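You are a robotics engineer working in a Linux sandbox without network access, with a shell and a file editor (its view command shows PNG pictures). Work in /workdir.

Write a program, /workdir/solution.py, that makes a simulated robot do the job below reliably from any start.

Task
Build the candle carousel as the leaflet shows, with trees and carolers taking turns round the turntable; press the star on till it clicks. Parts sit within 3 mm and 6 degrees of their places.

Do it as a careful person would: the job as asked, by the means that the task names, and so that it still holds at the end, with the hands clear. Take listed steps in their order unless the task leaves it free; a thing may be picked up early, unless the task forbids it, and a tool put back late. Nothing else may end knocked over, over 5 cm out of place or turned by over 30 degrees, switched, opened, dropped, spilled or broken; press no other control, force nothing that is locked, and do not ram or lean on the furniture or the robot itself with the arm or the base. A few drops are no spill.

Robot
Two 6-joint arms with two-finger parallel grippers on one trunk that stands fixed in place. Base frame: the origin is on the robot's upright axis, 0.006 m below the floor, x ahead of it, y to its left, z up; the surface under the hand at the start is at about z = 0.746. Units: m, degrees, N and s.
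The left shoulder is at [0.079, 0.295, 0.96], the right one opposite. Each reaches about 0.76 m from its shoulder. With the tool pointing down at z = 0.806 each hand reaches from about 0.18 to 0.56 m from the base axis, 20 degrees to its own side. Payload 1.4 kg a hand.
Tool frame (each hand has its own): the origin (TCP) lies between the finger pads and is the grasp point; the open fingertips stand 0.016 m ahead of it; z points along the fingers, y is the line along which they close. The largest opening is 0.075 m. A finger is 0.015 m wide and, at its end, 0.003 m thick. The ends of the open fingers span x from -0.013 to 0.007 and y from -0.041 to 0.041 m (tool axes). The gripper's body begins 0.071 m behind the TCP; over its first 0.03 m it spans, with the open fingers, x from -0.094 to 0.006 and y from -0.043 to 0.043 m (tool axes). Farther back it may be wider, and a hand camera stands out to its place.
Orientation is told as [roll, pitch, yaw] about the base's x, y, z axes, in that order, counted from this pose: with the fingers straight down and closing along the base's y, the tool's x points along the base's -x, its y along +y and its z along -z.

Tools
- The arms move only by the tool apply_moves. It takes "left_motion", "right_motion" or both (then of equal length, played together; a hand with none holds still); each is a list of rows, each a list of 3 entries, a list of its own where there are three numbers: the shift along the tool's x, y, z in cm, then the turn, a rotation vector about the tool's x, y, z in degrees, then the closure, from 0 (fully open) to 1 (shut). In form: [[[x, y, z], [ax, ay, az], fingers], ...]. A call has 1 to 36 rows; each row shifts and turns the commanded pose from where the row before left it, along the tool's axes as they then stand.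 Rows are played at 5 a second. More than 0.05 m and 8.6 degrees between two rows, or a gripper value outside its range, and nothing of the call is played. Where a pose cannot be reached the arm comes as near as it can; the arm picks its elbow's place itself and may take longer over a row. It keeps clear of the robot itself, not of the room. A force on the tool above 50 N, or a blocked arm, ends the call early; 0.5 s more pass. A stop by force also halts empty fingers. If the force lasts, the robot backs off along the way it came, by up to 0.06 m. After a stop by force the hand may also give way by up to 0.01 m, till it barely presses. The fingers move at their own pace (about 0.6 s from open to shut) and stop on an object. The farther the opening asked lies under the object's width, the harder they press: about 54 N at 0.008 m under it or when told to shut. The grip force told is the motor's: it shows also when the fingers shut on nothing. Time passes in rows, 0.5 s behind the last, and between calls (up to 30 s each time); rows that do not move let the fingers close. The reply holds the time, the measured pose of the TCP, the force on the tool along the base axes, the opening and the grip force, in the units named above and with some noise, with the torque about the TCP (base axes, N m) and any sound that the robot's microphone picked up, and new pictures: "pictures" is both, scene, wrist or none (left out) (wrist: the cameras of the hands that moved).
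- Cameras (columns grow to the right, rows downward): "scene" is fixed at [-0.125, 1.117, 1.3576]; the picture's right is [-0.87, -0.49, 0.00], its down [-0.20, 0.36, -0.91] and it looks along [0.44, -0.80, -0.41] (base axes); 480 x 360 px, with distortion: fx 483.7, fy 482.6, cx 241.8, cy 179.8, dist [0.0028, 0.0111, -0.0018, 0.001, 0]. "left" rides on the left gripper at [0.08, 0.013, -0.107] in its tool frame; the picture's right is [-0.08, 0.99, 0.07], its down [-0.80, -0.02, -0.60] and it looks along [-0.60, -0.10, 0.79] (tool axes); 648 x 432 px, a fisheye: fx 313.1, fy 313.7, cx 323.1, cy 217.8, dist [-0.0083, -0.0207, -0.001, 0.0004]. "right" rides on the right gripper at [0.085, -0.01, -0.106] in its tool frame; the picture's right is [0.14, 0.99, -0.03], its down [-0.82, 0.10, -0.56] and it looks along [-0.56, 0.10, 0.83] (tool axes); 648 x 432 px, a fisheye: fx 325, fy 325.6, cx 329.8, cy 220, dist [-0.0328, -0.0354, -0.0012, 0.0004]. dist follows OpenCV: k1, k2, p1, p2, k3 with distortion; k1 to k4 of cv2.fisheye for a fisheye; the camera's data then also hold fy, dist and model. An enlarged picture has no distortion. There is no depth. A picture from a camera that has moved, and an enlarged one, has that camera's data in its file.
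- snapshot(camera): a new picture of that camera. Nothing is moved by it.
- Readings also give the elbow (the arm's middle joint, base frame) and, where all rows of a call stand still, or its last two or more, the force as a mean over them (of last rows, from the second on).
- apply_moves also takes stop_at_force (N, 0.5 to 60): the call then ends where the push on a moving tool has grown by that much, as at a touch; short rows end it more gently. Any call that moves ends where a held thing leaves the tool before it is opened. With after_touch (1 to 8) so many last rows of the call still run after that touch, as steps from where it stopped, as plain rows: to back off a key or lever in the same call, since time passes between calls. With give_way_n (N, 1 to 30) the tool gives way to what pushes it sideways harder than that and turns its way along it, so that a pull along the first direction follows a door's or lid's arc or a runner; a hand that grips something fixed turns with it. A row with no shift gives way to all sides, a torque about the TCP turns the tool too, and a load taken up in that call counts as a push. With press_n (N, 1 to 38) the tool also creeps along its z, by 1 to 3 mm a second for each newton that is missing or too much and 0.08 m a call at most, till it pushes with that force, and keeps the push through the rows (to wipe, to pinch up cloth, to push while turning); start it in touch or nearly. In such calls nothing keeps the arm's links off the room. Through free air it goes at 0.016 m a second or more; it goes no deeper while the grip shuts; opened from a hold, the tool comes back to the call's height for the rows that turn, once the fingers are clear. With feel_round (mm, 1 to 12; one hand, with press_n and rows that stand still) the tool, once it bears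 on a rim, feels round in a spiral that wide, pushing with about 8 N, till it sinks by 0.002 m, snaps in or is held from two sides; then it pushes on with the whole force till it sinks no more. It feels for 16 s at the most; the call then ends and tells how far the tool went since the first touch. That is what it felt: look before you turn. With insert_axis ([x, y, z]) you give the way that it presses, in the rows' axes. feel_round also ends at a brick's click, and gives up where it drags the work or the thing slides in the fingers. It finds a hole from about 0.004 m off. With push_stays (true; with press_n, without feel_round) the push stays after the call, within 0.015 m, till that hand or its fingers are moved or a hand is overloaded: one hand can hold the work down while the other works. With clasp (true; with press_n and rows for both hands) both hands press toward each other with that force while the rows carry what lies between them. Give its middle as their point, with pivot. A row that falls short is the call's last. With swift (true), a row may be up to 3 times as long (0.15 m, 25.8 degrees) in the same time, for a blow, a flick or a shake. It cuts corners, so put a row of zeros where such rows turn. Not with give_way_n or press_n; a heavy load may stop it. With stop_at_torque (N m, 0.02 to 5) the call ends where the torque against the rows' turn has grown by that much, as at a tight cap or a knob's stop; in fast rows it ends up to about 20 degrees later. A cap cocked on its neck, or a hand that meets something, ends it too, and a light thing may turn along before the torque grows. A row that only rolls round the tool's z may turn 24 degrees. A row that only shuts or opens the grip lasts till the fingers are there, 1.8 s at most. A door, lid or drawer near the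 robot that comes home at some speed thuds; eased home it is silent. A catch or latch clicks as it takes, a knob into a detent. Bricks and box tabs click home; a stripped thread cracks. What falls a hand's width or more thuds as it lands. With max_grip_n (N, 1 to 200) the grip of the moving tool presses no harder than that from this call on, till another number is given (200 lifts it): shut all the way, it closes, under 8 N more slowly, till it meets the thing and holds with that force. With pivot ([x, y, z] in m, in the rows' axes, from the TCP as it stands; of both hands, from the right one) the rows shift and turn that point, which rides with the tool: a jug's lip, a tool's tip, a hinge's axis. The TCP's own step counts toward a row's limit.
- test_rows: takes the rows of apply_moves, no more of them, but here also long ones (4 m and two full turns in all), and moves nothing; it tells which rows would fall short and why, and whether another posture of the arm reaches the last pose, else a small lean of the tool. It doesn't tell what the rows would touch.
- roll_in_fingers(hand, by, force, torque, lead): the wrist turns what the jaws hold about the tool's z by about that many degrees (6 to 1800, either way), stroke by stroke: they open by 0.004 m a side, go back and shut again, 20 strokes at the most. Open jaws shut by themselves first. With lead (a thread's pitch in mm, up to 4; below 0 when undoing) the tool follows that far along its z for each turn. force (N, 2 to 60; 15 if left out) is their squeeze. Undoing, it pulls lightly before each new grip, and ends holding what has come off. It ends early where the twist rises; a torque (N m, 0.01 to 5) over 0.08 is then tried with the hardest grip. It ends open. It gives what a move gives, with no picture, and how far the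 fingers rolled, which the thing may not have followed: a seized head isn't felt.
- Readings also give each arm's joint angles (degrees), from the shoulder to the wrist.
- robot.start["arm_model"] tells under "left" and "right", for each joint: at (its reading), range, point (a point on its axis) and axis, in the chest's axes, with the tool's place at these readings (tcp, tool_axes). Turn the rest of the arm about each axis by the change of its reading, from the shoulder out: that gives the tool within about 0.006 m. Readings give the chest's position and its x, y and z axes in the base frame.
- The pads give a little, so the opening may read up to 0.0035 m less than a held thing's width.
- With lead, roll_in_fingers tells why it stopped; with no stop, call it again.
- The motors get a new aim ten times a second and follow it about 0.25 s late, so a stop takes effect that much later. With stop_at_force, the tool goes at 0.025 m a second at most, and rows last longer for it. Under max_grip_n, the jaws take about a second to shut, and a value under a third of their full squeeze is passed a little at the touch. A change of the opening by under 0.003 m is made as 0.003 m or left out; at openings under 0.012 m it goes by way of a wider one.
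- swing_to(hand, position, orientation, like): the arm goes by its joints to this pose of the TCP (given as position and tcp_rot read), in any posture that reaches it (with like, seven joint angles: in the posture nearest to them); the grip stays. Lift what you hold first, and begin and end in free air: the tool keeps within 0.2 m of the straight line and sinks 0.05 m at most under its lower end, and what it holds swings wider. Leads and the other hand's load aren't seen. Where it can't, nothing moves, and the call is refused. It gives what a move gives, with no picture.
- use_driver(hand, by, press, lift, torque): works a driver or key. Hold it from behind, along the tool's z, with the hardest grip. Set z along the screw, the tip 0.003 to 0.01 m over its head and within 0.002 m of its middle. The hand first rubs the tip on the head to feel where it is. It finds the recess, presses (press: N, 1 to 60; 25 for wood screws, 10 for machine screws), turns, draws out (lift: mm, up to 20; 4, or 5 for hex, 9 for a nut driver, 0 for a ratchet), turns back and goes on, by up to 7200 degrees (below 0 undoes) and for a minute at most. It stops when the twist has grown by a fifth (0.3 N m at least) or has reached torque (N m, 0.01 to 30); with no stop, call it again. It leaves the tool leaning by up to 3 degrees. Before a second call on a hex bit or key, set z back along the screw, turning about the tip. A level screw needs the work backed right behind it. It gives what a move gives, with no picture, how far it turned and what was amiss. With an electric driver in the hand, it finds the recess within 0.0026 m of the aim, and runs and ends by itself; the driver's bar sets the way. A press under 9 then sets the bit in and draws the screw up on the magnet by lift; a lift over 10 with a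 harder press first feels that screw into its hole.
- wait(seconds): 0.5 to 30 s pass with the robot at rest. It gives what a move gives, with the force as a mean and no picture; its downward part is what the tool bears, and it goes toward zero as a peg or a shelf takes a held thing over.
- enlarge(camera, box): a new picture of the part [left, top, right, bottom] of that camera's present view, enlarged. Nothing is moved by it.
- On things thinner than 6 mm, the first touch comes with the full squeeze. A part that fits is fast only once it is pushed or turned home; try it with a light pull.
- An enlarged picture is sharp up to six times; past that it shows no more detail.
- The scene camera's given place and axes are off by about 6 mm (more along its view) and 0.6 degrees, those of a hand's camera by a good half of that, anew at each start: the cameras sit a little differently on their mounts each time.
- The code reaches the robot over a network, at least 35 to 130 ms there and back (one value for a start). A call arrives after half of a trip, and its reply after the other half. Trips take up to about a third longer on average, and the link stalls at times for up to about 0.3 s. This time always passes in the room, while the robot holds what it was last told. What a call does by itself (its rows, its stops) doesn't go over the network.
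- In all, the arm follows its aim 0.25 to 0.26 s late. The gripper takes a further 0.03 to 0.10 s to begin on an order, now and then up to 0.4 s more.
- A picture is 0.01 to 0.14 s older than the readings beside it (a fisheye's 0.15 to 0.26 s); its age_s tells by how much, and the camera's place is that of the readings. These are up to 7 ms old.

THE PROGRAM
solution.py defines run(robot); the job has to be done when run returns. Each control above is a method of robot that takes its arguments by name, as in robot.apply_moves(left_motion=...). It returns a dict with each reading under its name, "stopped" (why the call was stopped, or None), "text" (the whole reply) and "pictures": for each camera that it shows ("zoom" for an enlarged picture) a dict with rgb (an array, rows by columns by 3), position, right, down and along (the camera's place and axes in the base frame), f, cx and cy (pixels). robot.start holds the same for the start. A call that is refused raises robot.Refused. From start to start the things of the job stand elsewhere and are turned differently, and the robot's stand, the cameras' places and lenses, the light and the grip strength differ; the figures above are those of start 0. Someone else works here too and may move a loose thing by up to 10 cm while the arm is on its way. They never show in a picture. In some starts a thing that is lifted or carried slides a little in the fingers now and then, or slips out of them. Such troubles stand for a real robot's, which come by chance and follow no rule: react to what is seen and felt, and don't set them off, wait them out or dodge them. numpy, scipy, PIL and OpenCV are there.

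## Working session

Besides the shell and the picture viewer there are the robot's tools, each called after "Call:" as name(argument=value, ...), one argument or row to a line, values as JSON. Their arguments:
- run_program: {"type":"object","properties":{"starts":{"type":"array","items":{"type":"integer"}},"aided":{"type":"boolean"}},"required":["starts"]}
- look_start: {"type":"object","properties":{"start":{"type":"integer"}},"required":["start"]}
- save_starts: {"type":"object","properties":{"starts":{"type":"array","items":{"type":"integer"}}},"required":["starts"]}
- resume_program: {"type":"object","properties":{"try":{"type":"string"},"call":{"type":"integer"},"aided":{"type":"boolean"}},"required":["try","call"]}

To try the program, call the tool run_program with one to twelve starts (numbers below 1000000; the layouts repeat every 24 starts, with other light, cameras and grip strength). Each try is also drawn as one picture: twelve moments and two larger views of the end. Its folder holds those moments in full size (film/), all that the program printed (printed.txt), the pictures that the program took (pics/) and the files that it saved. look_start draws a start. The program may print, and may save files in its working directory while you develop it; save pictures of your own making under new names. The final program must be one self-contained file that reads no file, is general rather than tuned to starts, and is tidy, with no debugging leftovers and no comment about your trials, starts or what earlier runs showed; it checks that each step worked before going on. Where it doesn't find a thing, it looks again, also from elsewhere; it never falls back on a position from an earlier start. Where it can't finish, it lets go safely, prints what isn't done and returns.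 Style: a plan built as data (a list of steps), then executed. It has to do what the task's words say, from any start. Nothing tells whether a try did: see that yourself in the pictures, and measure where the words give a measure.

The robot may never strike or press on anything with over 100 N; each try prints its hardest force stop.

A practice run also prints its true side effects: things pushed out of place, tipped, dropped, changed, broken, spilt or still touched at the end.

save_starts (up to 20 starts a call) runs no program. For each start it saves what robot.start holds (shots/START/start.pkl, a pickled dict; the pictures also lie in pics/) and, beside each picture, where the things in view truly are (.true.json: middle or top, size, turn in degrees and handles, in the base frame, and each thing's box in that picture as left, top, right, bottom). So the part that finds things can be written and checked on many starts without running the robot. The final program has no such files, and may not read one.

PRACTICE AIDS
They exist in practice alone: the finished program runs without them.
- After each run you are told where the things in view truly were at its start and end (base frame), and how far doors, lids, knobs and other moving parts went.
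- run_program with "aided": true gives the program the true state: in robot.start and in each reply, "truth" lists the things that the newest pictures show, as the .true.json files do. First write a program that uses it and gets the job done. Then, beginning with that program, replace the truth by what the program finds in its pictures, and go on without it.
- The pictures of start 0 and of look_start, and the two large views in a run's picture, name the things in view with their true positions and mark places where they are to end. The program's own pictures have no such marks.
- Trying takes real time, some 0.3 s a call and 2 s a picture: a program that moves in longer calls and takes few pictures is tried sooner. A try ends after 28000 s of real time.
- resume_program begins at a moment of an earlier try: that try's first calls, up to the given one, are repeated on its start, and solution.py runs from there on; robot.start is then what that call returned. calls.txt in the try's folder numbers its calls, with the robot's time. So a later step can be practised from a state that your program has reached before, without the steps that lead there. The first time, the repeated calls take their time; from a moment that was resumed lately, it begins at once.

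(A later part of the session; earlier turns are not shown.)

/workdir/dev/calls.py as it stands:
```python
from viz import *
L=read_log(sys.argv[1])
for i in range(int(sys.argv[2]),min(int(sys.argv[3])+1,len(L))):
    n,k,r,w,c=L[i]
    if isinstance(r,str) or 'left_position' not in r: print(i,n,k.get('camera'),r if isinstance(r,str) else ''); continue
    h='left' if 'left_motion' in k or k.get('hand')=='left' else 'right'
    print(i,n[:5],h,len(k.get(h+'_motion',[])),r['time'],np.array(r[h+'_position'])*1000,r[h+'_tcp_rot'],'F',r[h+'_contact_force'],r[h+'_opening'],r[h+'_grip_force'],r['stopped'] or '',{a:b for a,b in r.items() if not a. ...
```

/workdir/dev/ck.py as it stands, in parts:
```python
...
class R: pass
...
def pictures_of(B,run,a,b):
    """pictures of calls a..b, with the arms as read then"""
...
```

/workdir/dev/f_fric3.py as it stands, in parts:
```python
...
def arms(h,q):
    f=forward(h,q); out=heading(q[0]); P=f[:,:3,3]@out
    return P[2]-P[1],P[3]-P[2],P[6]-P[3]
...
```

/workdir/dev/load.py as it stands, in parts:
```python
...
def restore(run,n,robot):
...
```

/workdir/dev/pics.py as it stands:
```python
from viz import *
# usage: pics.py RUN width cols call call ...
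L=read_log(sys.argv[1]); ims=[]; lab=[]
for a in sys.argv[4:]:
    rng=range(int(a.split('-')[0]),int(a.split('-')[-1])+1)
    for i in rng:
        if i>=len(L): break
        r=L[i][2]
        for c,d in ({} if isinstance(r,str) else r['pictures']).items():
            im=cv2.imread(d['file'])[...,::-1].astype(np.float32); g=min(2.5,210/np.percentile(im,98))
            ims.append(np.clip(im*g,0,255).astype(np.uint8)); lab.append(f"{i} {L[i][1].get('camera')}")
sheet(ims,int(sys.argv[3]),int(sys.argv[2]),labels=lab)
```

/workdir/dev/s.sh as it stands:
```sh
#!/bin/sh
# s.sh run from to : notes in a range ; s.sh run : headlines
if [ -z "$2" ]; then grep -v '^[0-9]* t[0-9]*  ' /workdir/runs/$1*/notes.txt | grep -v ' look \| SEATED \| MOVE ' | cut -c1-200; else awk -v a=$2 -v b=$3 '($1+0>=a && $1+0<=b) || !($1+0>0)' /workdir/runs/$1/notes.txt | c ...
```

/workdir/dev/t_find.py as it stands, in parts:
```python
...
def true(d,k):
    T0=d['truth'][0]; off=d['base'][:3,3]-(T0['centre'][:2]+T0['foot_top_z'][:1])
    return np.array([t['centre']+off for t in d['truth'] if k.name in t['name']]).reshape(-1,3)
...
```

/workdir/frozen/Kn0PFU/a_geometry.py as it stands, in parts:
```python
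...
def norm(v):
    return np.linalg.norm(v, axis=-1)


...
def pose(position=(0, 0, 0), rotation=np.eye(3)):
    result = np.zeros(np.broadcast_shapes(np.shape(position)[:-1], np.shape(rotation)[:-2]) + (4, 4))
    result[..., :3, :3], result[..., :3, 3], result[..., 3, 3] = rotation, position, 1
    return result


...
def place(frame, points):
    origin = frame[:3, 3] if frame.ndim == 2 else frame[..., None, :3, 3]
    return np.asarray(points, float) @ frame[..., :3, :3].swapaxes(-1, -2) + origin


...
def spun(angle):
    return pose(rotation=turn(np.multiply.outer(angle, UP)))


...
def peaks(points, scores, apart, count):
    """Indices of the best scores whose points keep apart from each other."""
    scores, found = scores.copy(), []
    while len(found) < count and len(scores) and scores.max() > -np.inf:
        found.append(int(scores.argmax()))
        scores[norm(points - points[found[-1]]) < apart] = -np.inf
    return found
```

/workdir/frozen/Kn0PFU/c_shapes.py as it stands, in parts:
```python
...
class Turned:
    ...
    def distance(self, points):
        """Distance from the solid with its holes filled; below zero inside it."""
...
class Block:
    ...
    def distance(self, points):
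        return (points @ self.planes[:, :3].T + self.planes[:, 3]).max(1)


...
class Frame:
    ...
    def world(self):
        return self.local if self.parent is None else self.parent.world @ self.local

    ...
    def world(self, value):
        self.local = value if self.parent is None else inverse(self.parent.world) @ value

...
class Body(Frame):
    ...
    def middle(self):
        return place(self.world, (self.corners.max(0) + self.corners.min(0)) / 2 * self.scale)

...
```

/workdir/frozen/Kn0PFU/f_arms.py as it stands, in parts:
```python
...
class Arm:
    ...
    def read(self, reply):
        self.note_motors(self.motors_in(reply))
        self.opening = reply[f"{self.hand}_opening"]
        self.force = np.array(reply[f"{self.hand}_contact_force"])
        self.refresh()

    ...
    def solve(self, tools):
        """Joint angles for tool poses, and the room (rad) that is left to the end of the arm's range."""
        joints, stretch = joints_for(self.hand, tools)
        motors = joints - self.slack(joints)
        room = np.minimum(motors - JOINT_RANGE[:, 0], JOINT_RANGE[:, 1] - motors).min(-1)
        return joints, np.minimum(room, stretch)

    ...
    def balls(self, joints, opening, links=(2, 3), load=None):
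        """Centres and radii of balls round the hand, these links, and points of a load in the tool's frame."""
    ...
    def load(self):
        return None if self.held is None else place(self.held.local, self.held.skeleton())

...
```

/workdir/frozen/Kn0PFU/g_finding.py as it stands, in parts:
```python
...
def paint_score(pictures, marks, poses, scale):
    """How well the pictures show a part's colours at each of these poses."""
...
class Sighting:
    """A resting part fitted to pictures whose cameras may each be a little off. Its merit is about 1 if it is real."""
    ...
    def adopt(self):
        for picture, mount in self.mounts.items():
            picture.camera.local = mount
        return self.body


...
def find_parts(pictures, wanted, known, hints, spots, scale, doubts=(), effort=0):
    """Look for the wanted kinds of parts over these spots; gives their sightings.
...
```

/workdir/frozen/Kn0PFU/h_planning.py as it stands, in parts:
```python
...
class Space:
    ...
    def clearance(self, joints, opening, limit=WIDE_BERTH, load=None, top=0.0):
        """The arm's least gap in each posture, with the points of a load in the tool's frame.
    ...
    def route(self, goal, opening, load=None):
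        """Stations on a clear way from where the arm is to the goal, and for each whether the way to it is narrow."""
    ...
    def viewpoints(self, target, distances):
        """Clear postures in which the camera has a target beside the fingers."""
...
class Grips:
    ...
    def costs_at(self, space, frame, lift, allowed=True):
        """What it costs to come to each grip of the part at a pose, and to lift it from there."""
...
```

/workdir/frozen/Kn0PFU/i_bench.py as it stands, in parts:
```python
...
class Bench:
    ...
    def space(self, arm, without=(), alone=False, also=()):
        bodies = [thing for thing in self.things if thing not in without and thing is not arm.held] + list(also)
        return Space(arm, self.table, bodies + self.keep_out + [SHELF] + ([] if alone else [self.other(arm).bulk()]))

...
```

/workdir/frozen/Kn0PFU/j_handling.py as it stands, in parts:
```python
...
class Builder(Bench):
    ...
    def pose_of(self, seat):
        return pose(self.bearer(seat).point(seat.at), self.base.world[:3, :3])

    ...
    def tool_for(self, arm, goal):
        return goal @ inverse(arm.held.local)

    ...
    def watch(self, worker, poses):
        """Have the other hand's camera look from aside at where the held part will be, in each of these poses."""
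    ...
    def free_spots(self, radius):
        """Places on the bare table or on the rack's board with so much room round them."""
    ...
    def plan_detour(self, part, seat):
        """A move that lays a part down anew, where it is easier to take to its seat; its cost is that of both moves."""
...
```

```bash
cd /workdir && sh dev/s.sh 022_start27 295 304 200; sh dev/s.sh 022_start27 352 369 260; cd dev && python pics.py 022_start27 400 3 358-369
```

```text
295 t408  approach [-0.4 -0.3 -0.9 0.0 -0.1 -0.1] [-0.4 -0.3 -0.9 0.0 -0.1 -0.1] room 40.00
296 t409  approach [0.2 0.1 0.7 0.1 -0.1 -0.0] [0.2 0.1 0.7 0.1 -0.1 -0.0] room 40.00
297 t411  approach [-0.4 -0.3 0.1 0.1 -0.1 -0.0] [-0.4 -0.3 0.1 0.1 -0.1 -0.0] room 40.00
298 t412  closed 25.60 of 27.20
302 t418   build 1 0.78 ([0.2 -0.8 -0.4 -0.2 -0.1 -0.1] [0.0 0.0 0.0 0.0 0.0 0.0])
303 t423 TROUBLE lay the cross on the pillars : the right arm has no clear way
352 t504   build 2 0.77 ([-0.0 -0.0 -0.1 -0.0 -0.0 0.0] [-0.2 0.6 0.3 -0.1 0.1 0.1])
352 t504   load (0.76) [0.1 0.0 -0.1 0.0 -0.0 0.0]
352 t504  home 0.00 [-0.3 -1.0 -0.1 0.0 0.0 -0.2]
356 t509   build 2 0.78 ([-0.0 0.0 -0.0 -0.0 -0.0 -0.0] [-1.0 -0.9 0.1 0.0 -0.1 -0.2])
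356 t509 SEATED cross [0.1 0.8 0.0 0.0 -0.0 0.1] 0.77 at [0.2 0.8 132.8]
356 t509 MOVE spindle [0.0 0.0 36.9] right 1.38 tilt 48.00
359 t516   near ()
360 t516 look spindle tool [0.0 0.4 1.8 0.4 0.4 0.3] part [-0.7 -0.9 1.9 0.1 0.1 0.0] 0.90
361 t518  approach [0.4 0.2 -1.0 0.1 -0.1 0.0] [0.4 0.2 -1.0 0.1 -0.1 0.0] room 40.00
362 t520  approach [0.2 0.7 -3.3 -0.1 0.0 0.0] [0.2 0.7 -3.3 -0.1 0.0 0.0] room 40.00
365 t523  approach [0.0 1.7 0.1 0.0 0.0 -0.0] [-0.6 -0.0 -0.4 0.1 -0.0 0.1] room 40.00
366 t524  closed 6.70 of 7.58
367 t526   build 0 0.00 ([0.0 0.0 0.0 0.0 0.0 0.0] [0.0 0.0 0.0 0.0 0.0 0.0])
369 t531   build 1 0.54 ([0.7 -0.0 0.6 -0.5 -0.4 0.1] [0.0 0.0 0.0 0.0 0.0 0.0])
369 t531   load (0.00 -0.05 -0.05 -0.05 -0.05 -0.05 -0.05 -0.05) [0.0 0.0 0.0 0.0 0.0 0.0]
369 t531 TROUBLE lower the spindle through the cross : the spindle is not seen in the fingers
369 t531 TROUBLE free the hands : there is no place to leave the spindle
369 t531 TROUBLE free the hands : there is no place to leave the spindle
369 t531 TROUBLE free the hands : there is no place to leave the spindle
369 t531 TROUBLE free the hands : there is no place to leave the spindle
369 t531 TROUBLE take the hands clear : there is no place to leave the spindle
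369 t531 END
```

View /tmp/m.png

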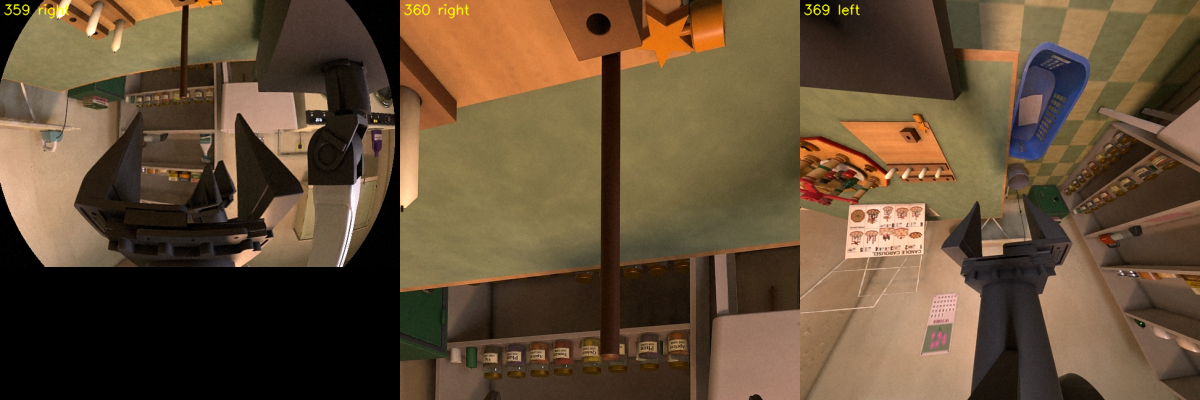

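```bash
cd /workdir/dev && cat > t7.py <<'E'
from ck import *
B=restore('022_start27',369,R())
a=B.arms[1]; print(a.joints/DEG, a.tool.world, a.held.local, a.held.world[:3,3], B.arms[0].joints/DEG)
print('cam', place(a.tool.world,a.mount[:3,3]))
part=a.held
for rad in (0.03 + np.ptp(part.corners, axis=0).max() / 2,0.08,0.05,0.03): print(rad,len(B.free_spots(rad)))
print([(t.kind.name,np.round(t.middle,2)) for t in B.things if t.parent is None])
seat=PLAN[8].seats[0]
o=B.arms[0]
def tv(arm,target,dist,rate,also=()):
    J=B.space(arm,also=also).viewpoints(target,dist); print('views',len(J),target, len(B.space(arm).viewpoints(target,dist)))
B.take_view=tv
poses=np.array([pose(B.pose_of(seat)[:3,3]+h*MM*B.scale*UP,part.world[:3,:3]) for h in (141,23.7)])
B.watch(a,poses)
E
python t7.py; python calls.py 022_start27 366 369
```

```text
[ 41.09   0.79   7.5  -56.34  -3.95  -3.48] [[-0.54 -0.59  0.6   0.39]
 [-0.39  0.81  0.44 -0.03]
 [-0.75 -0.   -0.67  1.05]
 [ 0.    0.    0.    1.  ]] [[-0.17 -0.65 -0.74  0.1 ]
 [-0.97  0.26 -0.    0.  ]
 [ 0.19  0.72 -0.67  0.1 ]
 [ 0.    0.    0.    1.  ]] [ 0.39 -0.03  0.91] [ 52.24  -5.1   13.14 -24.04 -12.8  -35.21]
cam [ 0.27 -0.11  1.06]
0.10790000000000001 11
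0.08 24
0.05 43
0.03 72
[('base', array([ 0.39, -0.03,  0.75])), ('rack', array([0.34, 0.22, 0.76])), ('fan', array([ 0.45, -0.27,  0.77])), ('candle', array([0.38, 0.14, 0.78])), ('candle', array([0.37, 0.25, 0.78])), ('star', array([0.23, 0.31, 0.75])), ('candle', array([0.37, 0.19, 0.78])), ('candle', array([0.37, 0.31, 0.78]))]
views 23 [ 0.39 -0.03  0.83] 33
366 apply right 3 524.5 [264.2 278.9 887.5] [-2.3, -46.8, 78.0] F [0.1, 0.8, -0.2] 0.0067 49.9  
367 apply right 6 526.3 [263.6 277.2 925.8] [-2.2, -46.6, 78.0] F [0.6, -0.2, -0.1] 0.0067 49.5  
368 apply right 18 530.6 [ 384.9  -36.  1055.4] [-2.7, -47.2, 39.6] F [0.9, 0.4, 0.3] 0.0067 50.2  
369 enlarge left 
```

```bash
cd /workdir && for r in 2 28 42; do echo "== $r"; grep -n 'TROUBLE' runs/022_start$r/notes.txt | cut -c1-140; done; grep -h -B14 'candle does not sit' runs/022_start28/notes.txt | cut -c1-170
```

```text
== 2
205:307 t427 TROUBLE lower the spindle through the cross : no hand can take the spindle to its place
350:506 t765 TROUBLE put the fan on the spindle : the fan does not sit right
382:562 t850 TROUBLE put the fan on the spindle : the fan does not sit right
422:639 t972 TROUBLE put the star on the fan : the fingers missed the star
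== 28
304:419 t570 TROUBLE stand the candles in the cups : the candle does not sit right
312:448 t617 TROUBLE stand the candles in the cups : the candle is not where it was
448:643 t892 TROUBLE put the star on the fan : the fingers missed the star
460:683 t957 TROUBLE put the star on the fan : the fingers missed the star
472:724 t1025 TROUBLE put the star on the fan : the fingers missed the star
484:766 t1096 TROUBLE put the star on the fan : the fingers missed the star
505:823 t1184 TROUBLE put the star on the fan : the fingers missed the star
== 42
310:439 t637 TROUBLE stand the candles in the cups : the candle does not sit right
412:597 t876 TROUBLE put the star on the fan : the fingers missed the star
424:636 t941 TROUBLE put the star on the fan : the fingers missed the star
436:674 t1008 TROUBLE put the star on the fan : the fingers missed the star
448:714 t1078 TROUBLE put the star on the fan : the fingers missed the star
456:743 t1132 TROUBLE put the star on the fan : there is no room to grip the star
403 t550  approach [0.1 0.5 -0.3 0.1 0.0 0.0] [0.1 0.5 -0.3 0.1 0.0 0.0] room 25.29
404 t552  closed 12.20 of 13.36
406 t554   build 1 0.76 ([-0.1 1.9 -5.3 -0.4 -0.2 -0.1] [0.0 0.0 0.0 0.0 0.0 0.0])
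409 t561   build 2 0.75 ([-0.8 -0.2 -0.2 0.0 -0.1 0.0] [-2.7 0.5 -2.0 -0.3 0.1 0.2])
409 t561   load (0.69) [0.6 0.2 -2.1 -0.0 1.5 -0.0]
410 t563  bring [-0.5 -0.2 -0.3 -0.0 0.1 0.0] [-0.5 -0.2 -0.3 -0.0 0.1 0.0] [0.8 1.0 -0.2]
412 t563   build 2 0.74 ([0.0 -0.1 -0.1 -0.0 -0.0 0.0] [-0.7 0.2 -0.5 -0.1 0.2 -0.1])
412 t563   load (0.77) [0.1 -0.1 -0.1 0.1 -0.4 -0.1]
412 t563  lined up [0.1 -0.2 0.2 -0.4 -0.1 0.1]
415 t566   build 2 0.74 ([-0.0 0.3 0.4 0.0 0.0 -0.0] [0.4 -0.7 -0.2 -0.0 0.1 0.0])
415 t566   load (0.82) [-2.2 0.0 2.0 -0.0 -1.3 0.0]
415 t566  home 0.00 [0.3 -2.0 0.9 -1.1 -0.5 0.1]
419 t570   build 2 0.74 ([-0.1 0.0 0.0 0.0 -0.0 0.0] [1.8 -0.0 0.7 0.2 -0.2 0.1])
419 t570 SEATED candle [1.9 -3.4 2.2 1.9 0.9 0.0] 0.86 at [87.6 -3.3 21.1]
419 t570 TROUBLE stand the candles in the cups : the candle does not sit right
```

```bash
cd /workdir && grep -h -B7 'candle does not sit' runs/022_start42/notes.txt | cut -c1-150; echo; grep -h -B9 'fan does not sit' runs/022_start2/notes.txt | cut -c1-150; grep -h SEATED runs/022_start{2,28,42,44,30}/notes.txt | grep 'candle\|fan' | cut -c1-110; cd dev; python pics.py 022_start28 300 4 414-419; cp /tmp/m.png /tmp/m1.png; python pics.py 022_start2 300 4 501-506; python -c "
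import cv2,numpy as np
cv2.imwrite('/tmp/m.png',np.concatenate([cv2.imread('/tmp/m1.png'),cv2.imread('/tmp/m.png')]))"
```

```text
432 t630   load (0.79) [-0.0 0.1 -0.0 -0.1 0.1 0.1]
432 t630  lined up [0.2 -0.1 -0.3 0.0 -0.3 0.0]
435 t633   build 2 0.63 ([2.9 -1.5 0.2 0.1 -0.0 -0.5] [-0.4 -2.0 -0.2 0.1 0.0 -0.7])
435 t633   load (0.64) [-2.4 0.4 2.3 -0.2 -1.1 0.2]
435 t633  home 0.00 [-0.1 -1.9 0.3 -1.7 -0.0 0.9]
439 t637   build 2 0.67 ([0.8 0.8 -1.5 -0.2 0.0 -0.1] [-4.1 0.6 -0.2 0.1 -0.1 0.4])
439 t637 SEATED candle [-2.1 -3.1 1.6 2.8 -1.4 0.0] 0.80 at [-1.3 -88.4 20.4]
439 t637 TROUBLE stand the candles in the cups : the candle does not sit right

497 t757  bring [-0.3 0.3 -1.2 0.1 -0.1 0.1] [-0.3 0.3 -1.2 0.1 -0.1 0.1] [0.3 0.0 -0.2]
499 t757   build 2 0.79 ([0.0 0.1 -0.1 -0.0 -0.0 -0.0] [-0.1 -0.2 -0.2 -0.1 -0.1 0.0])
499 t757   load (0.76) [-0.0 0.0 -0.1 -0.0 0.0 -0.1]
499 t757  lined up [-0.2 0.6 -1.1 0.2 -0.0 -0.0]
502 t760   build 2 0.80 ([-0.1 0.0 -0.1 -0.0 -0.0 -0.0] [-0.5 0.5 0.1 -0.0 -0.0 0.1])
502 t760   load (0.76) [-0.0 0.0 -0.2 0.0 0.0 -0.1]
502 t760  home 0.00 [0.9 -3.0 0.3 -0.2 0.3 -0.2]
506 t765   build 2 0.78 ([-0.1 -0.1 0.0 0.0 -0.0 0.0] [-0.4 -1.1 0.4 -0.0 -0.1 0.0])
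506 t765 SEATED fan [-1.8 3.5 -0.2 -0.7 0.2 0.2] 0.74 at [1.8 0.3 176.5]
506 t765 TROUBLE put the fan on the spindle : the fan does not sit right
--
553 t842  bring [0.5 0.4 1.0 0.2 -0.3 0.1] [0.5 0.4 1.0 0.2 -0.3 0.1] [0.4 -0.1 -0.1]
555 t842   build 2 0.80 ([-0.1 -0.1 0.1 0.0 0.0 0.0] [0.4 -0.1 -0.0 -0.1 -0.1 0.1])
555 t842   load (0.78) [-0.0 -0.0 -0.2 -0.0 -0.0 -0.0]
555 t842  lined up [-0.1 0.8 0.8 0.2 -0.2 -0.1]
558 t845   build 2 0.80 ([-0.0 0.1 -0.0 -0.0 -0.0 -0.0] [-0.2 0.8 0.2 0.1 0.1 -0.2])
558 t845   load (0.75) [0.0 -0.0 -0.2 0.1 0.0 -0.0]
558 t845  home 0.00 [-0.4 -0.6 0.0 -0.3 0.0 0.4]
562 t850   build 2 0.80 ([-0.0 0.1 -0.1 -0.0 -0.0 -0.0] [-0.4 -1.1 0.4 -0.0 -0.1 0.2])
562 t850 SEATED fan [-2.7 1.9 -0.1 -0.4 -0.6 -0.3] 0.75 at [-0.7 0.1 176.6]
562 t850 TROUBLE put the fan on the spindle : the fan does not sit right
402 t620 SEATED candle [0.3 -0.1 -0.0 0.4 -0.1 -0.0] 0.87 at [0.3 -85.2 18.8]
429 t653 SEATED candle [-0.1 -0.3 0.1 0.3 -0.6 0.0] 0.74 at [84.9 -0.3 18.9]
459 t698 SEATED candle [-0.1 -0.5 -1.0 -0.4 0.3 0.0] 0.78 at [-85.3 -0.5 17.7]
482 t732 SEATED candle [-0.5 0.2 -0.1 0.0 0.1 0.0] 0.83 at [-0.5 85.3 18.7]
506 t765 SEATED fan [-1.8 3.5 -0.2 -0.7 0.2 0.2] 0.74 at [1.8 0.3 176.5]
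562 t850 SEATED fan [-2.7 1.9 -0.1 -0.4 -0.6 -0.3] 0.75 at [-0.7 0.1 176.6]
614 t929 SEATED fan [0.1 -0.4 -0.1 -0.8 -0.6 0.1] 0.79 at [-0.2 1.4 176.3]
419 t570 SEATED candle [1.9 -3.4 2.2 1.9 0.9 0.0] 0.86 at [87.6 -3.3 21.1]
509 t702 SEATED candle [0.1 -0.0 0.2 0.2 0.1 -0.0] 0.76 at [85.1 -0.0 19.0]
535 t741 SEATED candle [-0.3 0.3 0.3 0.0 -0.1 -0.0] 0.81 at [-0.4 -84.7 19.1]
560 t772 SEATED candle [0.1 0.0 0.1 0.0 -0.1 -0.0] 0.84 at [0.1 85.1 19.0]
591 t808 SEATED candle [-0.3 0.3 0.1 0.1 -0.0 -0.0] 0.82 at [-85.4 0.3 18.9]
615 t839 SEATED fan [-0.8 -0.3 -0.2 0.9 -0.5 -0.2] 0.76 at [-0.3 -1.6 176.6]
412 t598 SEATED candle [-0.5 -0.3 -1.1 -1.2 2.3 0.0] 0.81 at [84.6 -0.4 17.7]
439 t637 SEATED candle [-2.1 -3.1 1.6 2.8 -1.4 0.0] 0.80 at [-1.3 -88.4 20.4]
495 t723 SEATED candle [-0.5 1.2 0.1 1.5 0.6 0.0] 0.88 at [-0.7 -84.0 18.9]
520 t760 SEATED candle [0.3 -0.2 0.2 -0.1 -0.2 -0.0] 0.74 at [0.4 84.9 19.0]
543 t791 SEATED candle [0.2 -0.2 0.3 0.1 0.1 -0.0] 0.84 at [-84.8 -0.2 19.1]
569 t827 SEATED fan [-0.7 1.1 -0.0 0.2 0.2 1.4] 0.73 at [1.2 -0.8 176.5]
381 t564 SEATED candle [1.4 1.6 -0.1 -0.9 0.4 -0.0] 0.75 at [86.3 1.6 18.7]
408 t605 SEATED candle [-0.7 -0.4 0.2 -0.4 0.1 -0.0] 0.82 at [-0.7 -85.4 18.9]
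432 t638 SEATED candle [-0.4 0.1 0.1 -0.5 0.4 -0.0] 0.86 at [-0.4 85.1 18.9]
457 t679 SEATED candle [0.6 0.1 -0.7 0.8 -0.3 0.0] 0.83 at [-84.4 0.1 18.2]
481 t717 SEATED fan [0.9 -0.0 -0.1 0.0 0.6 0.5] 0.76 at [2.1 -0.6 176.5]
360 t505 SEATED candle [0.9 -0.1 0.3 0.2 -0.3 0.0] 0.76 at [85.9 -0.2 19.1]
384 t537 SEATED candle [1.0 0.1 -0.7 -0.9 1.0 -0.0] 0.76 at [1.0 -85.0 18.1]
413 t575 SEATED candle [0.5 0.1 -0.1 0.0 -0.1 -0.0] 0.77 at [0.5 85.1 18.7]
437 t608 SEATED candle [0.4 -0.3 0.2 0.1 0.0 -0.0] 0.83 at [-84.6 -0.3 19.0]
464 t644 SEATED fan [-1.4 0.6 -0.2 -0.6 -0.2 -0.2] 0.77 at [0.0 0.8 176.6]
```

View /tmp/m.png

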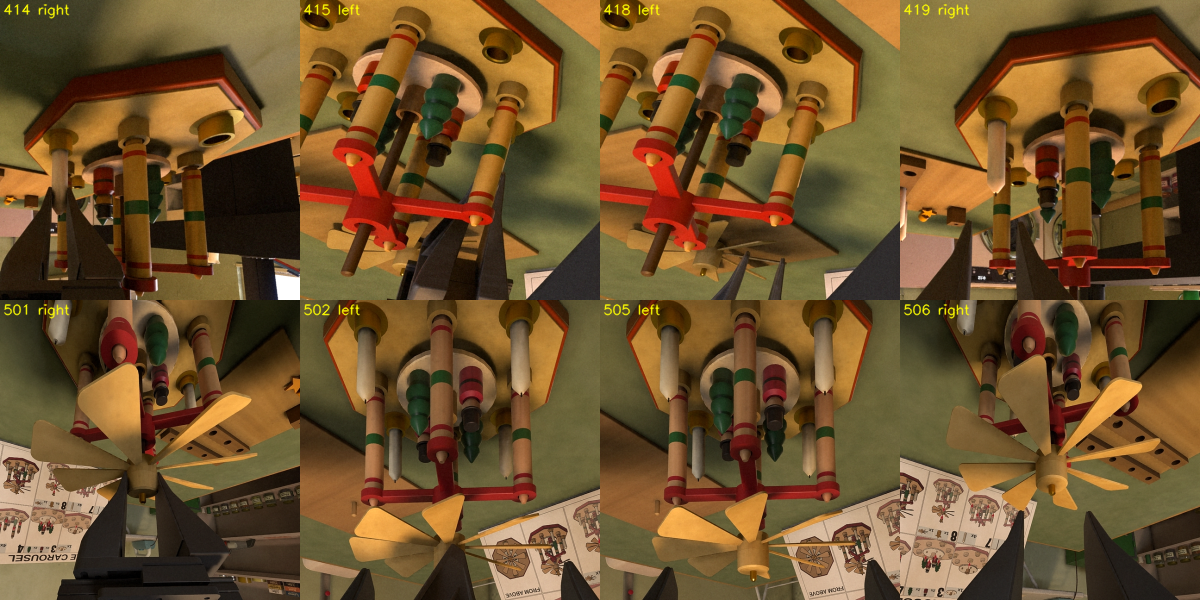

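```bash
cd /workdir && sh dev/s.sh 022_start2 303 375 150 | grep -v '  build\|  load\| bring\| approach\| lined'; cd dev; cat > t7.py <<'E'
from ck import *
B=restore('022_start27',303,R())
a=B.arms[1]; o=B.arms[0]; print(a.joints/DEG, a.tool.position, o.joints/DEG, o.tool.position)
print([(t.kind.name,np.round(t.middle,2)) for t in B.things if t.parent is None])
seat=PLAN[7].seats[0]
for k in range(4):
    g=pose(B.pose_of(seat)[:3,3]+35*MM*UP,(B.base.world@spun(k*90*DEG))[:3,:3]); j,room=a.solve(B.tool_for(a,g)); S=B.space(a)
    print(k,j/DEG,room,S.clearance(np.array([a.joints,j]),a.opening,load=a.load())/MM)
    try: print(S.route(j,a.opening,a.load())[0]/DEG)
    except NoWay as e: print(e)
c,r=a.balls(a.joints,a.opening,load=a.load())
for b,*_ in S.bodies: 
    d=(b.distance(c,np.ones(len(c)))-r); 
    if d.min()<.03: print(b.kind and b.kind.name,b.middle,d.min()/MM,d.argmin(),len(d))
E
python t7.py; python calls.py 022_start27 298 304
```

```text
303 t423  home 0.00 [-0.5 -0.8 -0.1 -0.1 0.1 -0.5]
307 t427 SEATED cross [0.3 0.4 0.0 0.0 0.0 0.3] 0.81 at [0.4 0.3 132.8]
307 t427 TROUBLE lower the spindle through the cross : no hand can take the spindle to its place
317 t446 INSPECT ((turntable 0.77 False) (caroler 0.76 False) (tree 0.60 False) (tree 0.61 False) (caroler 0.75 False) (pillar 0.70 False) (pillar 0.8
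333 t475 stock 8 ((spindle 0.72)) 1
335 t485 stock 9 ((spindle 0.56)) 1
337 t502 stock 10 ((spindle 0.66)) 0
337 t502 BASE [424.4 15.0 742.5] [0.0 0.0 0.0]
337 t502 STAGE spindle left 6.41 for inf
339 t524   near ()
340 t524 look spindle tool [1.8 0.4 -4.3 0.1 0.1 0.2] part [0.3 0.0 -3.4 1.1 1.8 -0.1] 0.89
344 t530  closed 6.20 of 7.26
350 t541 MOVE spindle [0.0 0.0 36.9] left 2.83 tilt 72.00
352 t548   near ()
353 t548 look spindle tool [-1.0 1.6 1.0 0.0 0.0 0.1] part [-0.3 -0.2 -5.5 2.5 3.7 -0.0] 0.87
357 t554  closed 6.00 of 7.26
368 t577  home 0.00 [-0.1 2.0 1.1 0.6 -0.3 0.2]
374 t582  home 0.00 [-0.5 1.6 0.1 0.1 0.1 0.2]
[ 37.52  11.36  48.51 -50.01 -10.9   32.99] [ 0.23 -0.24  0.81] [  1.99  -5.31  12.25 -23.29 -12.03 -35.28] [0.34 0.3  1.01]
[('base', array([ 0.39, -0.03,  0.75])), ('rack', array([0.34, 0.22, 0.76])), ('fan', array([ 0.45, -0.27,  0.77])), ('candle', array([0.37, 0.19, 0.78])), ('candle', array([0.37, 0.25, 0.78])), ('candle', array([0.38, 0.14, 0.78])), ('candle', array([0.37, 0.31, 0.78])), ('spindle', array([0.26, 0.29, 0.82])), ('star', array([0.23, 0.31, 0.75]))]
0 [ 44.3   69.6  -76.24  21.64  -5.86  20.88] -0.5222739345426706 [12.74 11.06]
there is no room for the right arm
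1 [ 51.72  27.29  -3.7  -27.64 -15.57 104.78] 0.17290926068792922 [12.74 21.46]
the right arm has no clear way
2 [  33.15   14.52   14.39  -42.53    8.63 -148.23] -0.4699486020573298 [12.74 21.55]
there is no room for the right arm
3 [ 29.86  55.27 -50.69   5.06  12.93 -52.82] -0.16573579490018447 [12.74 21.46]
there is no room for the right arm
None [0.04 0.   0.83] 12.744795155477108 113 160
298 apply right 3 412.0 [ 225.1 -246.2  777.7] [-1.5, 15.5, 73.6] F [-0.5, -0.7, -0.6] 0.0256 49.9  
299 apply right 6 413.8 [ 225.8 -246.8  819.6] [-1.5, 15.2, 73.6] F [-0.1, 0.0, -0.6] 0.0256 50.0  
300 apply left 12 416.9 [388.2 154.1 950.6] [3.2, -59.8, -94.4] F [0.6, -0.2, 0.7] 0.027 0.0  
301 apply left 3 418.4 [388.2 154.8 950.6] [3.1, -59.8, -94.5] F [-0.8, 0.0, 0.0] 0.0746 0.1  
302 enlarge left 
303 apply left 12 422.9 [ 341.7  293.9 1013.5] [1.1, -21.3, -36.8] F [0.1, -0.7, -0.3] 0.0746 0.2  
304 apply right 23 429.2 [ 310.2 -512.7  802. ] [3.0, 15.9, 47.7] F [-0.2, 0.0, 0.6] 0.0254 48.9  
```

```bash
cd /workdir/dev; cat > t7.py <<'E'
from ck import *
for n in (307,337):
    B=restore('022_start2',n,R())
    seat=PLAN[8].seats[0]
    p=[t for t in B.things if t.kind is SPINDLE][0]; print(p.world[:3,2],p.position,p.middle[2]-B.table)
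    print([(t.kind.name,np.round(t.middle[:2],2)) for t in B.things if t.parent is None])
    spots=B.free_spots(0.015 + np.ptp(p.corners, axis=0).max() / 2); print(spots[peaks(spots, -norm(spots[:, :2] - (0.36, 0.15)), 0.07, 6)][:,:2].T)
    for a in B.arms:
        g=grips_for(SPINDLE,SPINDLE.holds[0],B.scale); c=g.costs+g.costs_at(B.space(a,[p],alone=True),p.world,40*MM); print(a.hand,np.isfinite(c).sum(),c.min())
    d=B.plan_detour(p,seat); print(d.cost,d.goal)
E
python t7.py; cat t_plan.py t_star.py par.sh ed.py
```

```text
[-0.19  0.98  0.01] [0.48 0.19 0.75] 0.00786294967837009
[('base', array([0.42, 0.01])), ('rack', array([0.39, 0.25])), ('fan', array([ 0.56, -0.25])), ('candle', array([0.42, 0.23])), ('candle', array([0.43, 0.17])), ('candle', array([0.4 , 0.33])), ('candle', array([0.41, 0.28])), ('star', array([0.3 , 0.22])), ('spindle', array([0.46, 0.26]))]
[[ 0.26  0.34  0.43  0.51]
 [ 0.44  0.47  0.5  -0.45]]
left 0 inf
right 0 inf
inf None
[-0.84  0.55 -0.04] [0.3  0.3  0.75] 0.0057021198781913585
[('base', array([0.42, 0.01])), ('rack', array([0.39, 0.25])), ('star', array([0.3 , 0.22])), ('fan', array([ 0.56, -0.25])), ('candle', array([0.42, 0.23])), ('candle', array([0.4 , 0.33])), ('candle', array([0.41, 0.28])), ('candle', array([0.43, 0.17])), ('spindle', array([0.23, 0.34]))]
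[[ 0.29  0.37  0.51]
 [ 0.45  0.48 -0.45]]
left 5 2.6173217444126577
right 0 inf
6.405501234885945 [[ 0.03 -0.55 -0.84  0.35]
 [-0.03 -0.84  0.55  0.41]
 [-1.    0.01 -0.04  0.75]
 [ 0.    0.    0.    1.  ]]
from t_find import *
from fake import Fake
R=pickle.load(open('cand.pkl','rb'))
K={k.name:k for k in list(KIT)+[RACK]}
def scene(run):
    d=D[run]; B=Builder(Fake(int(run[9:]))); B.table,B.scale=d['table'],d['scale']; 
    B.zone=F=pose(d['base'][:3,3])@spun(wrap(yaw_of(d['base']),np.pi/2)); B.base=Body(BASE,BASE.solids,B.scale,F)
    for a,(e,m) in zip(B.arms,d['arms']): a.errors,a.mount=e,m
    B.keep_out=[Body(None,LEAFLET,local=F)]
    B.things=[B.base]+[Body(K[n],K[n].solids,B.scale,W) for n,W,*_ in R[run]]
    spots=B.spots(8*MM); amount,seen=np.sum([p.sample("warm",spots) for p in d['P']],0); B.boards=spots[(amount>.75*seen)&(norm(spots-B.base.position)>.125)]
    for p in d['P']: p.cache={}
    return B
def tilt(m): return round(np.arccos(-m.grip[2,2])/DEG)
if __name__=='__main__':
  runs=[r for r in D if len(sys.argv)<3 or r[9:] in sys.argv[2:]]
  for run in runs[int(sys.argv[1])::2]:
    B=scene(run); t0=time.time(); B.base.world=shifted(B.base.world,B.handy_place()); msg=f"{run[9:]}"
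    for st in PLAN:
        if st.action is not Builder.fill: continue
        for _ in st.seats:
            empty=[s for s in st.seats if s not in B.seated]
            if not any(p.kind is s.kind for p in B.loose() for s in empty): msg+=' ?'; s=empty[0]; b=Body(s.kind,s.kind.solids,B.scale,B.pose_of(s)); b.ride_on(B.bearer(s)); B.things.append(b); break
            seat,m=B.next_move(empty)
            if m.cost>2.5: msg+=f' {seat.kind.name[:3]}{m.arm.hand[0].upper()}{tilt(m)}/{m.cost:.1f}'+'_'*bool(lean_of(m.part.world)>.8)
            if m.cost>AWKWARD:
                d=B.plan_detour(m.part,seat); msg+=f'>{d.cost:.1f}'+'E'*bool(d.hold and d.hold.endwise)
            m.part.world=B.pose_of(seat); m.part.ride_on(B.bearer(seat)); B.seated[seat]=m.part
    print(msg,round(time.time()-t0),'s',flush=True)
from t_plan import *
runs=[r for r in D if len(sys.argv)<3 or r[9:] in sys.argv[2:]]
for run in runs[int(sys.argv[1])::2]:
    B=scene(run); B.base.world=shifted(B.base.world,B.handy_place())
    st=[t for t in B.things if t.kind is STAR]
    if not st: print(run[9:],'none'); continue
    st=st[0]
    B.things=[t for t in B.things if t.kind in (BASE,RACK,STAR)]
    for step in PLAN[4:11]:
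        for s in step.seats:
            b=Body(s.kind,s.kind.solids,B.scale,B.pose_of(s)); b.ride_on(B.bearer(s)); B.things.append(b)
    W=st.world; g=grips_for(STAR,B.scale)
    msg=f"{run[9:]} pos {np.round(st.middle[:2],3)} h {(st.hull()[:,2].min()-B.table)/MM:.0f} lean {lean_of(W)/DEG:.0f} head {np.arctan2(W[1,2],W[0,2])/DEG:.0f} xz {np.arcsin(W[2,0])/DEG:.0f} yz {np.arcsin(W[2,1])/DEG:.0f} base {np.round(B.base.position[:2],2)}"
    for a in B.arms:
        sp=B.space(a,[st],alone=True)
        c1=g.costs+g.costs_at(sp,W,40*MM); c2=g.costs+g.costs_at(sp,B.pose_of(TOP),30*MM)[:,spins_apart(45*DEG)].min(2)
        tl=np.tile(np.arange(-144,145,8),2)
        f=lambda c: (lambda t:(t.min(),t.max()) if len(t) else None)(tl[np.isfinite(c).any(1)])
        msg+=f" | {a.hand[0]} pick {f(c1)} seat {f(c2)} {np.min(c1+c2-np.nan_to_num(g.costs,posinf=0)):.1f}"
    print(msg.replace('np.int64',''),flush=True)
export OMP_NUM_THREADS=1 OPENBLAS_NUM_THREADS=1; f=$1; shift; python $f 0 "$@" > /tmp/o0 2>&1 & python $f 1 "$@" > /tmp/o1 2>&1; wait; cat /tmp/o0 /tmp/o1 | sort -n -s -k1,1
import glob
def F(p): return glob.glob('/workdir/src/'+p+'*')[0] if len(p)==1 else p
def sub(p,a,b,new):
    p=F(p); s=open(p).read(); assert s.count(a)==1,(a,s.count(a)); i=s.index(a); j=s.index(b,i+1) if b else len(s); open(p,'w').write(s[:i]+new+s[j:])
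def rep(p,a,b):
    p=F(p); s=open(p).read(); assert s.count(a)==1,(a,s.count(a)); open(p,'w').write(s.replace(a,b))
```

```bash
cd /workdir; ls runs/022_start2 | head -30; grep -n 'stock' runs/022_start2/notes.txt | cut -c1-150; grep -i spindle runs/022_start2/*.txt | grep -v notes | cut -c1-400 | head; cd dev; python pics.py 022_start2 600 2 30-36
```

```text
calls.txt
ck_116.pkl
ck_139.pkl
ck_163.pkl
ck_189.pkl
ck_212.pkl
ck_235.pkl
ck_259.pkl
ck_282.pkl
ck_307.pkl
ck_337.pkl
ck_350.pkl
ck_378.pkl
ck_402.pkl
ck_429.pkl
ck_459.pkl
ck_47.pkl
ck_482.pkl
ck_506.pkl
ck_532.pkl
ck_562.pkl
ck_589.pkl
ck_614.pkl
ck_627.pkl
ck_639.pkl
ck_64.pkl
ck_665.pkl
ck_691.pkl
ck_711.pkl
ck_88.pkl
1:43 t76 stock 6 ((spindle 0.69)) 2
2:47 t100 stock 8 ((turntable 0.95) (spindle 0.71)) 0
208:333 t475 stock 8 ((spindle 0.72)) 1
209:335 t485 stock 9 ((spindle 0.56)) 1
210:337 t502 stock 10 ((spindle 0.66)) 0
353:532 t812 stock 8 () 0
385:589 t900 stock 8 () 0
425:665 t1015 stock 8 () 0
runs/022_start2/printed.txt:Could not lower the spindle through the cross: no hand can take the spindle to its place.
runs/022_start2/printed.txt:Could not put the fan on the spindle: the fan does not sit right.
runs/022_start2/printed.txt:Could not put the fan on the spindle: the fan does not sit right.
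```

View /tmp/m.png

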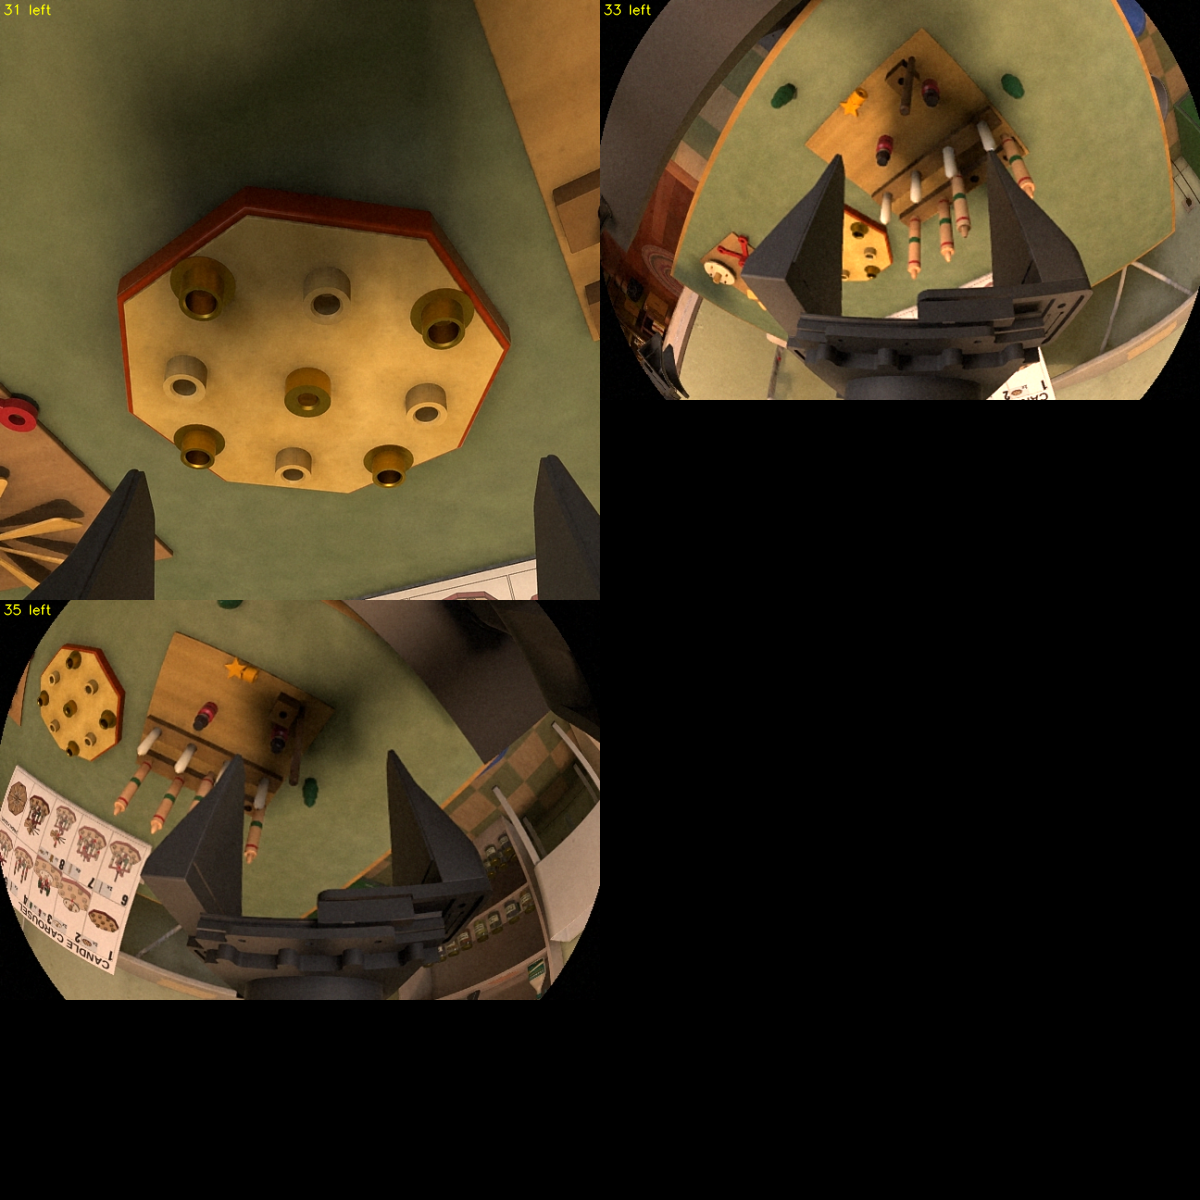

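```bash
cd /workdir/dev; cat > t7.py <<'E'
from ck import *
import load
B=restore('022_start2',47,R()); P=pictures_of(B,'022_start2',33,47)
print([p.call for p in P])
known=[t for t in B.things if t.kind is not SPINDLE]
rack=[t for t in known if t.kind is RACK][0]
Sighting(P,rack,reach=16*MM).adopt()
S0=load.Sighting
class S(S0):
    def __init__(s,*a,**k):
        S0.__init__(s,*a,**k); b=s.body
        if s.merit>.3: print(round(s.merit,2),b.position*1000,b.world[:3,2],paint_score(P,b.kind.marks,b.world[None],b.scale))
load.Sighting=S
spots=B.spots(3*MM)+4*MM*UP
f=find_parts(P,[SPINDLE],known,[],spots,B.scale)
import json,glob
print([t for t in json.load(open(glob.glob('/workdir/shots/2/pics/*scene*.true.json')[0]))['things'] if 'spindle' in str(t)][:1] if 0 else open(glob.glob('/workdir/shots/2/pics/*scene*.true.json')[0]).read().split('spindle')[1][:200].replace('\n','').replace(' ',''))
E
python t7.py; cat t_find2.py t_find.py
```

```text
[33, 35, 37, 39, 41, 43, 45, 47]
0.71 [448.56 325.13 751.41] [ 0.19 -0.98 -0.01] [0.46]
0.3 [440.18 365.35 752.69] [ 0.2  -0.98 -0.02] [0.39]
0.58 [290.96 302.48 748.9 ] [-0.01 -0.01  1.  ] [0.39]
","centre":[0.285,0.297,0.825],"size":[0.007,0.007,0.144],"yaw":173.0,"tilt":1,"foot_top_z":[0.753,0.898],"box":[212,167,214,191]}]}
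from t_find import *
R={}
for run,d in list(D.items())[int(sys.argv[1])::2]:
    F=pose(d['base'][:3,3])@spun(wrap(yaw_of(d['base']),np.pi/2))
    x,y=grid(np.arange(-.3,.12,.003),np.arange(-.55,.55,.003)); spots=place(F,np.c_[x,y,x*0+.004]); spots=spots[norm(spots-d['base'][:3,3])>.11]; t0=time.time()
    rack=find_rack(d['P'],spots-[0,0,.004],d['scale']); tr=time.time()-t0
    f=find_parts(d['P'],[k for k,n in KIT.items() for _ in range(n)],[Body(BASE,BASE.solids,d['scale'],d['base'])]+rack,[],spots,d['scale']); msg=''
    for s in f:
        T=true(d,s.body.kind); e=norm(T-s.body.middle).min()/MM if len(T) else 0; l=lean_of(s.body.world)/DEG
        if e>13 or s.merit<.75 or l>30 or s.body.kind is STAR: msg+=f' {s.body.kind.name[:4]} m{s.merit:.2f} e{e:.0f} l{l:.0f};'
    print(run[9:],len(f),round(time.time()-t0),'s',round(tr),msg)
    R[run]=[(s.body.kind.name,s.body.world,[(d['P'].index(p),m) for p,m in s.mounts.items()],s.merit) for s in f]
    R[run]+=[('rack',r.world,[],1) for r in rack]
    for p in d['P']: p.cache={}
pickle.dump(R,open(f'/tmp/cand{sys.argv[1]}.pkl','wb'))
from viz import *
D=pickle.load(open('survey.pkl','rb'))
KINDS=[(TURNTABLE,1),(CROSS,1),(FAN,1),(PILLAR,4),(CANDLE,4),(SPINDLE,1),(TREE,2),(CAROLER,2),(STAR,1)]
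def true(d,k):
    T0=d['truth'][0]; off=d['base'][:3,3]-(T0['centre'][:2]+T0['foot_top_z'][:1])
    return np.array([t['centre']+off for t in d['truth'] if k.name in t['name']]).reshape(-1,3)
if __name__=='__main__':
  for run,d in D.items():
    x,y=grid(np.arange(.13,.68,.004),np.arange(-.6,.6,.004)); spots=np.c_[x,y,x*0+d['table']+.004]; spots=spots[norm(spots-d['base'][:3,3])>.11]; print(run); t0=time.time()
    for k,n in KINDS:
        f=likely_poses(d['P'],k,spots,d['scale'],n+1); T=true(d,k)
        print(k.name[:4],' '.join(f"{s:.2f}/{min(99,norm(T-place(P[0],k.solids[0].middle)).min()*1000) if len(T) else 0:.0f}" for s,P in f),end=' | ')
    print(round(time.time()-t0,1))
    for p in d['P']: p.cache={}
```

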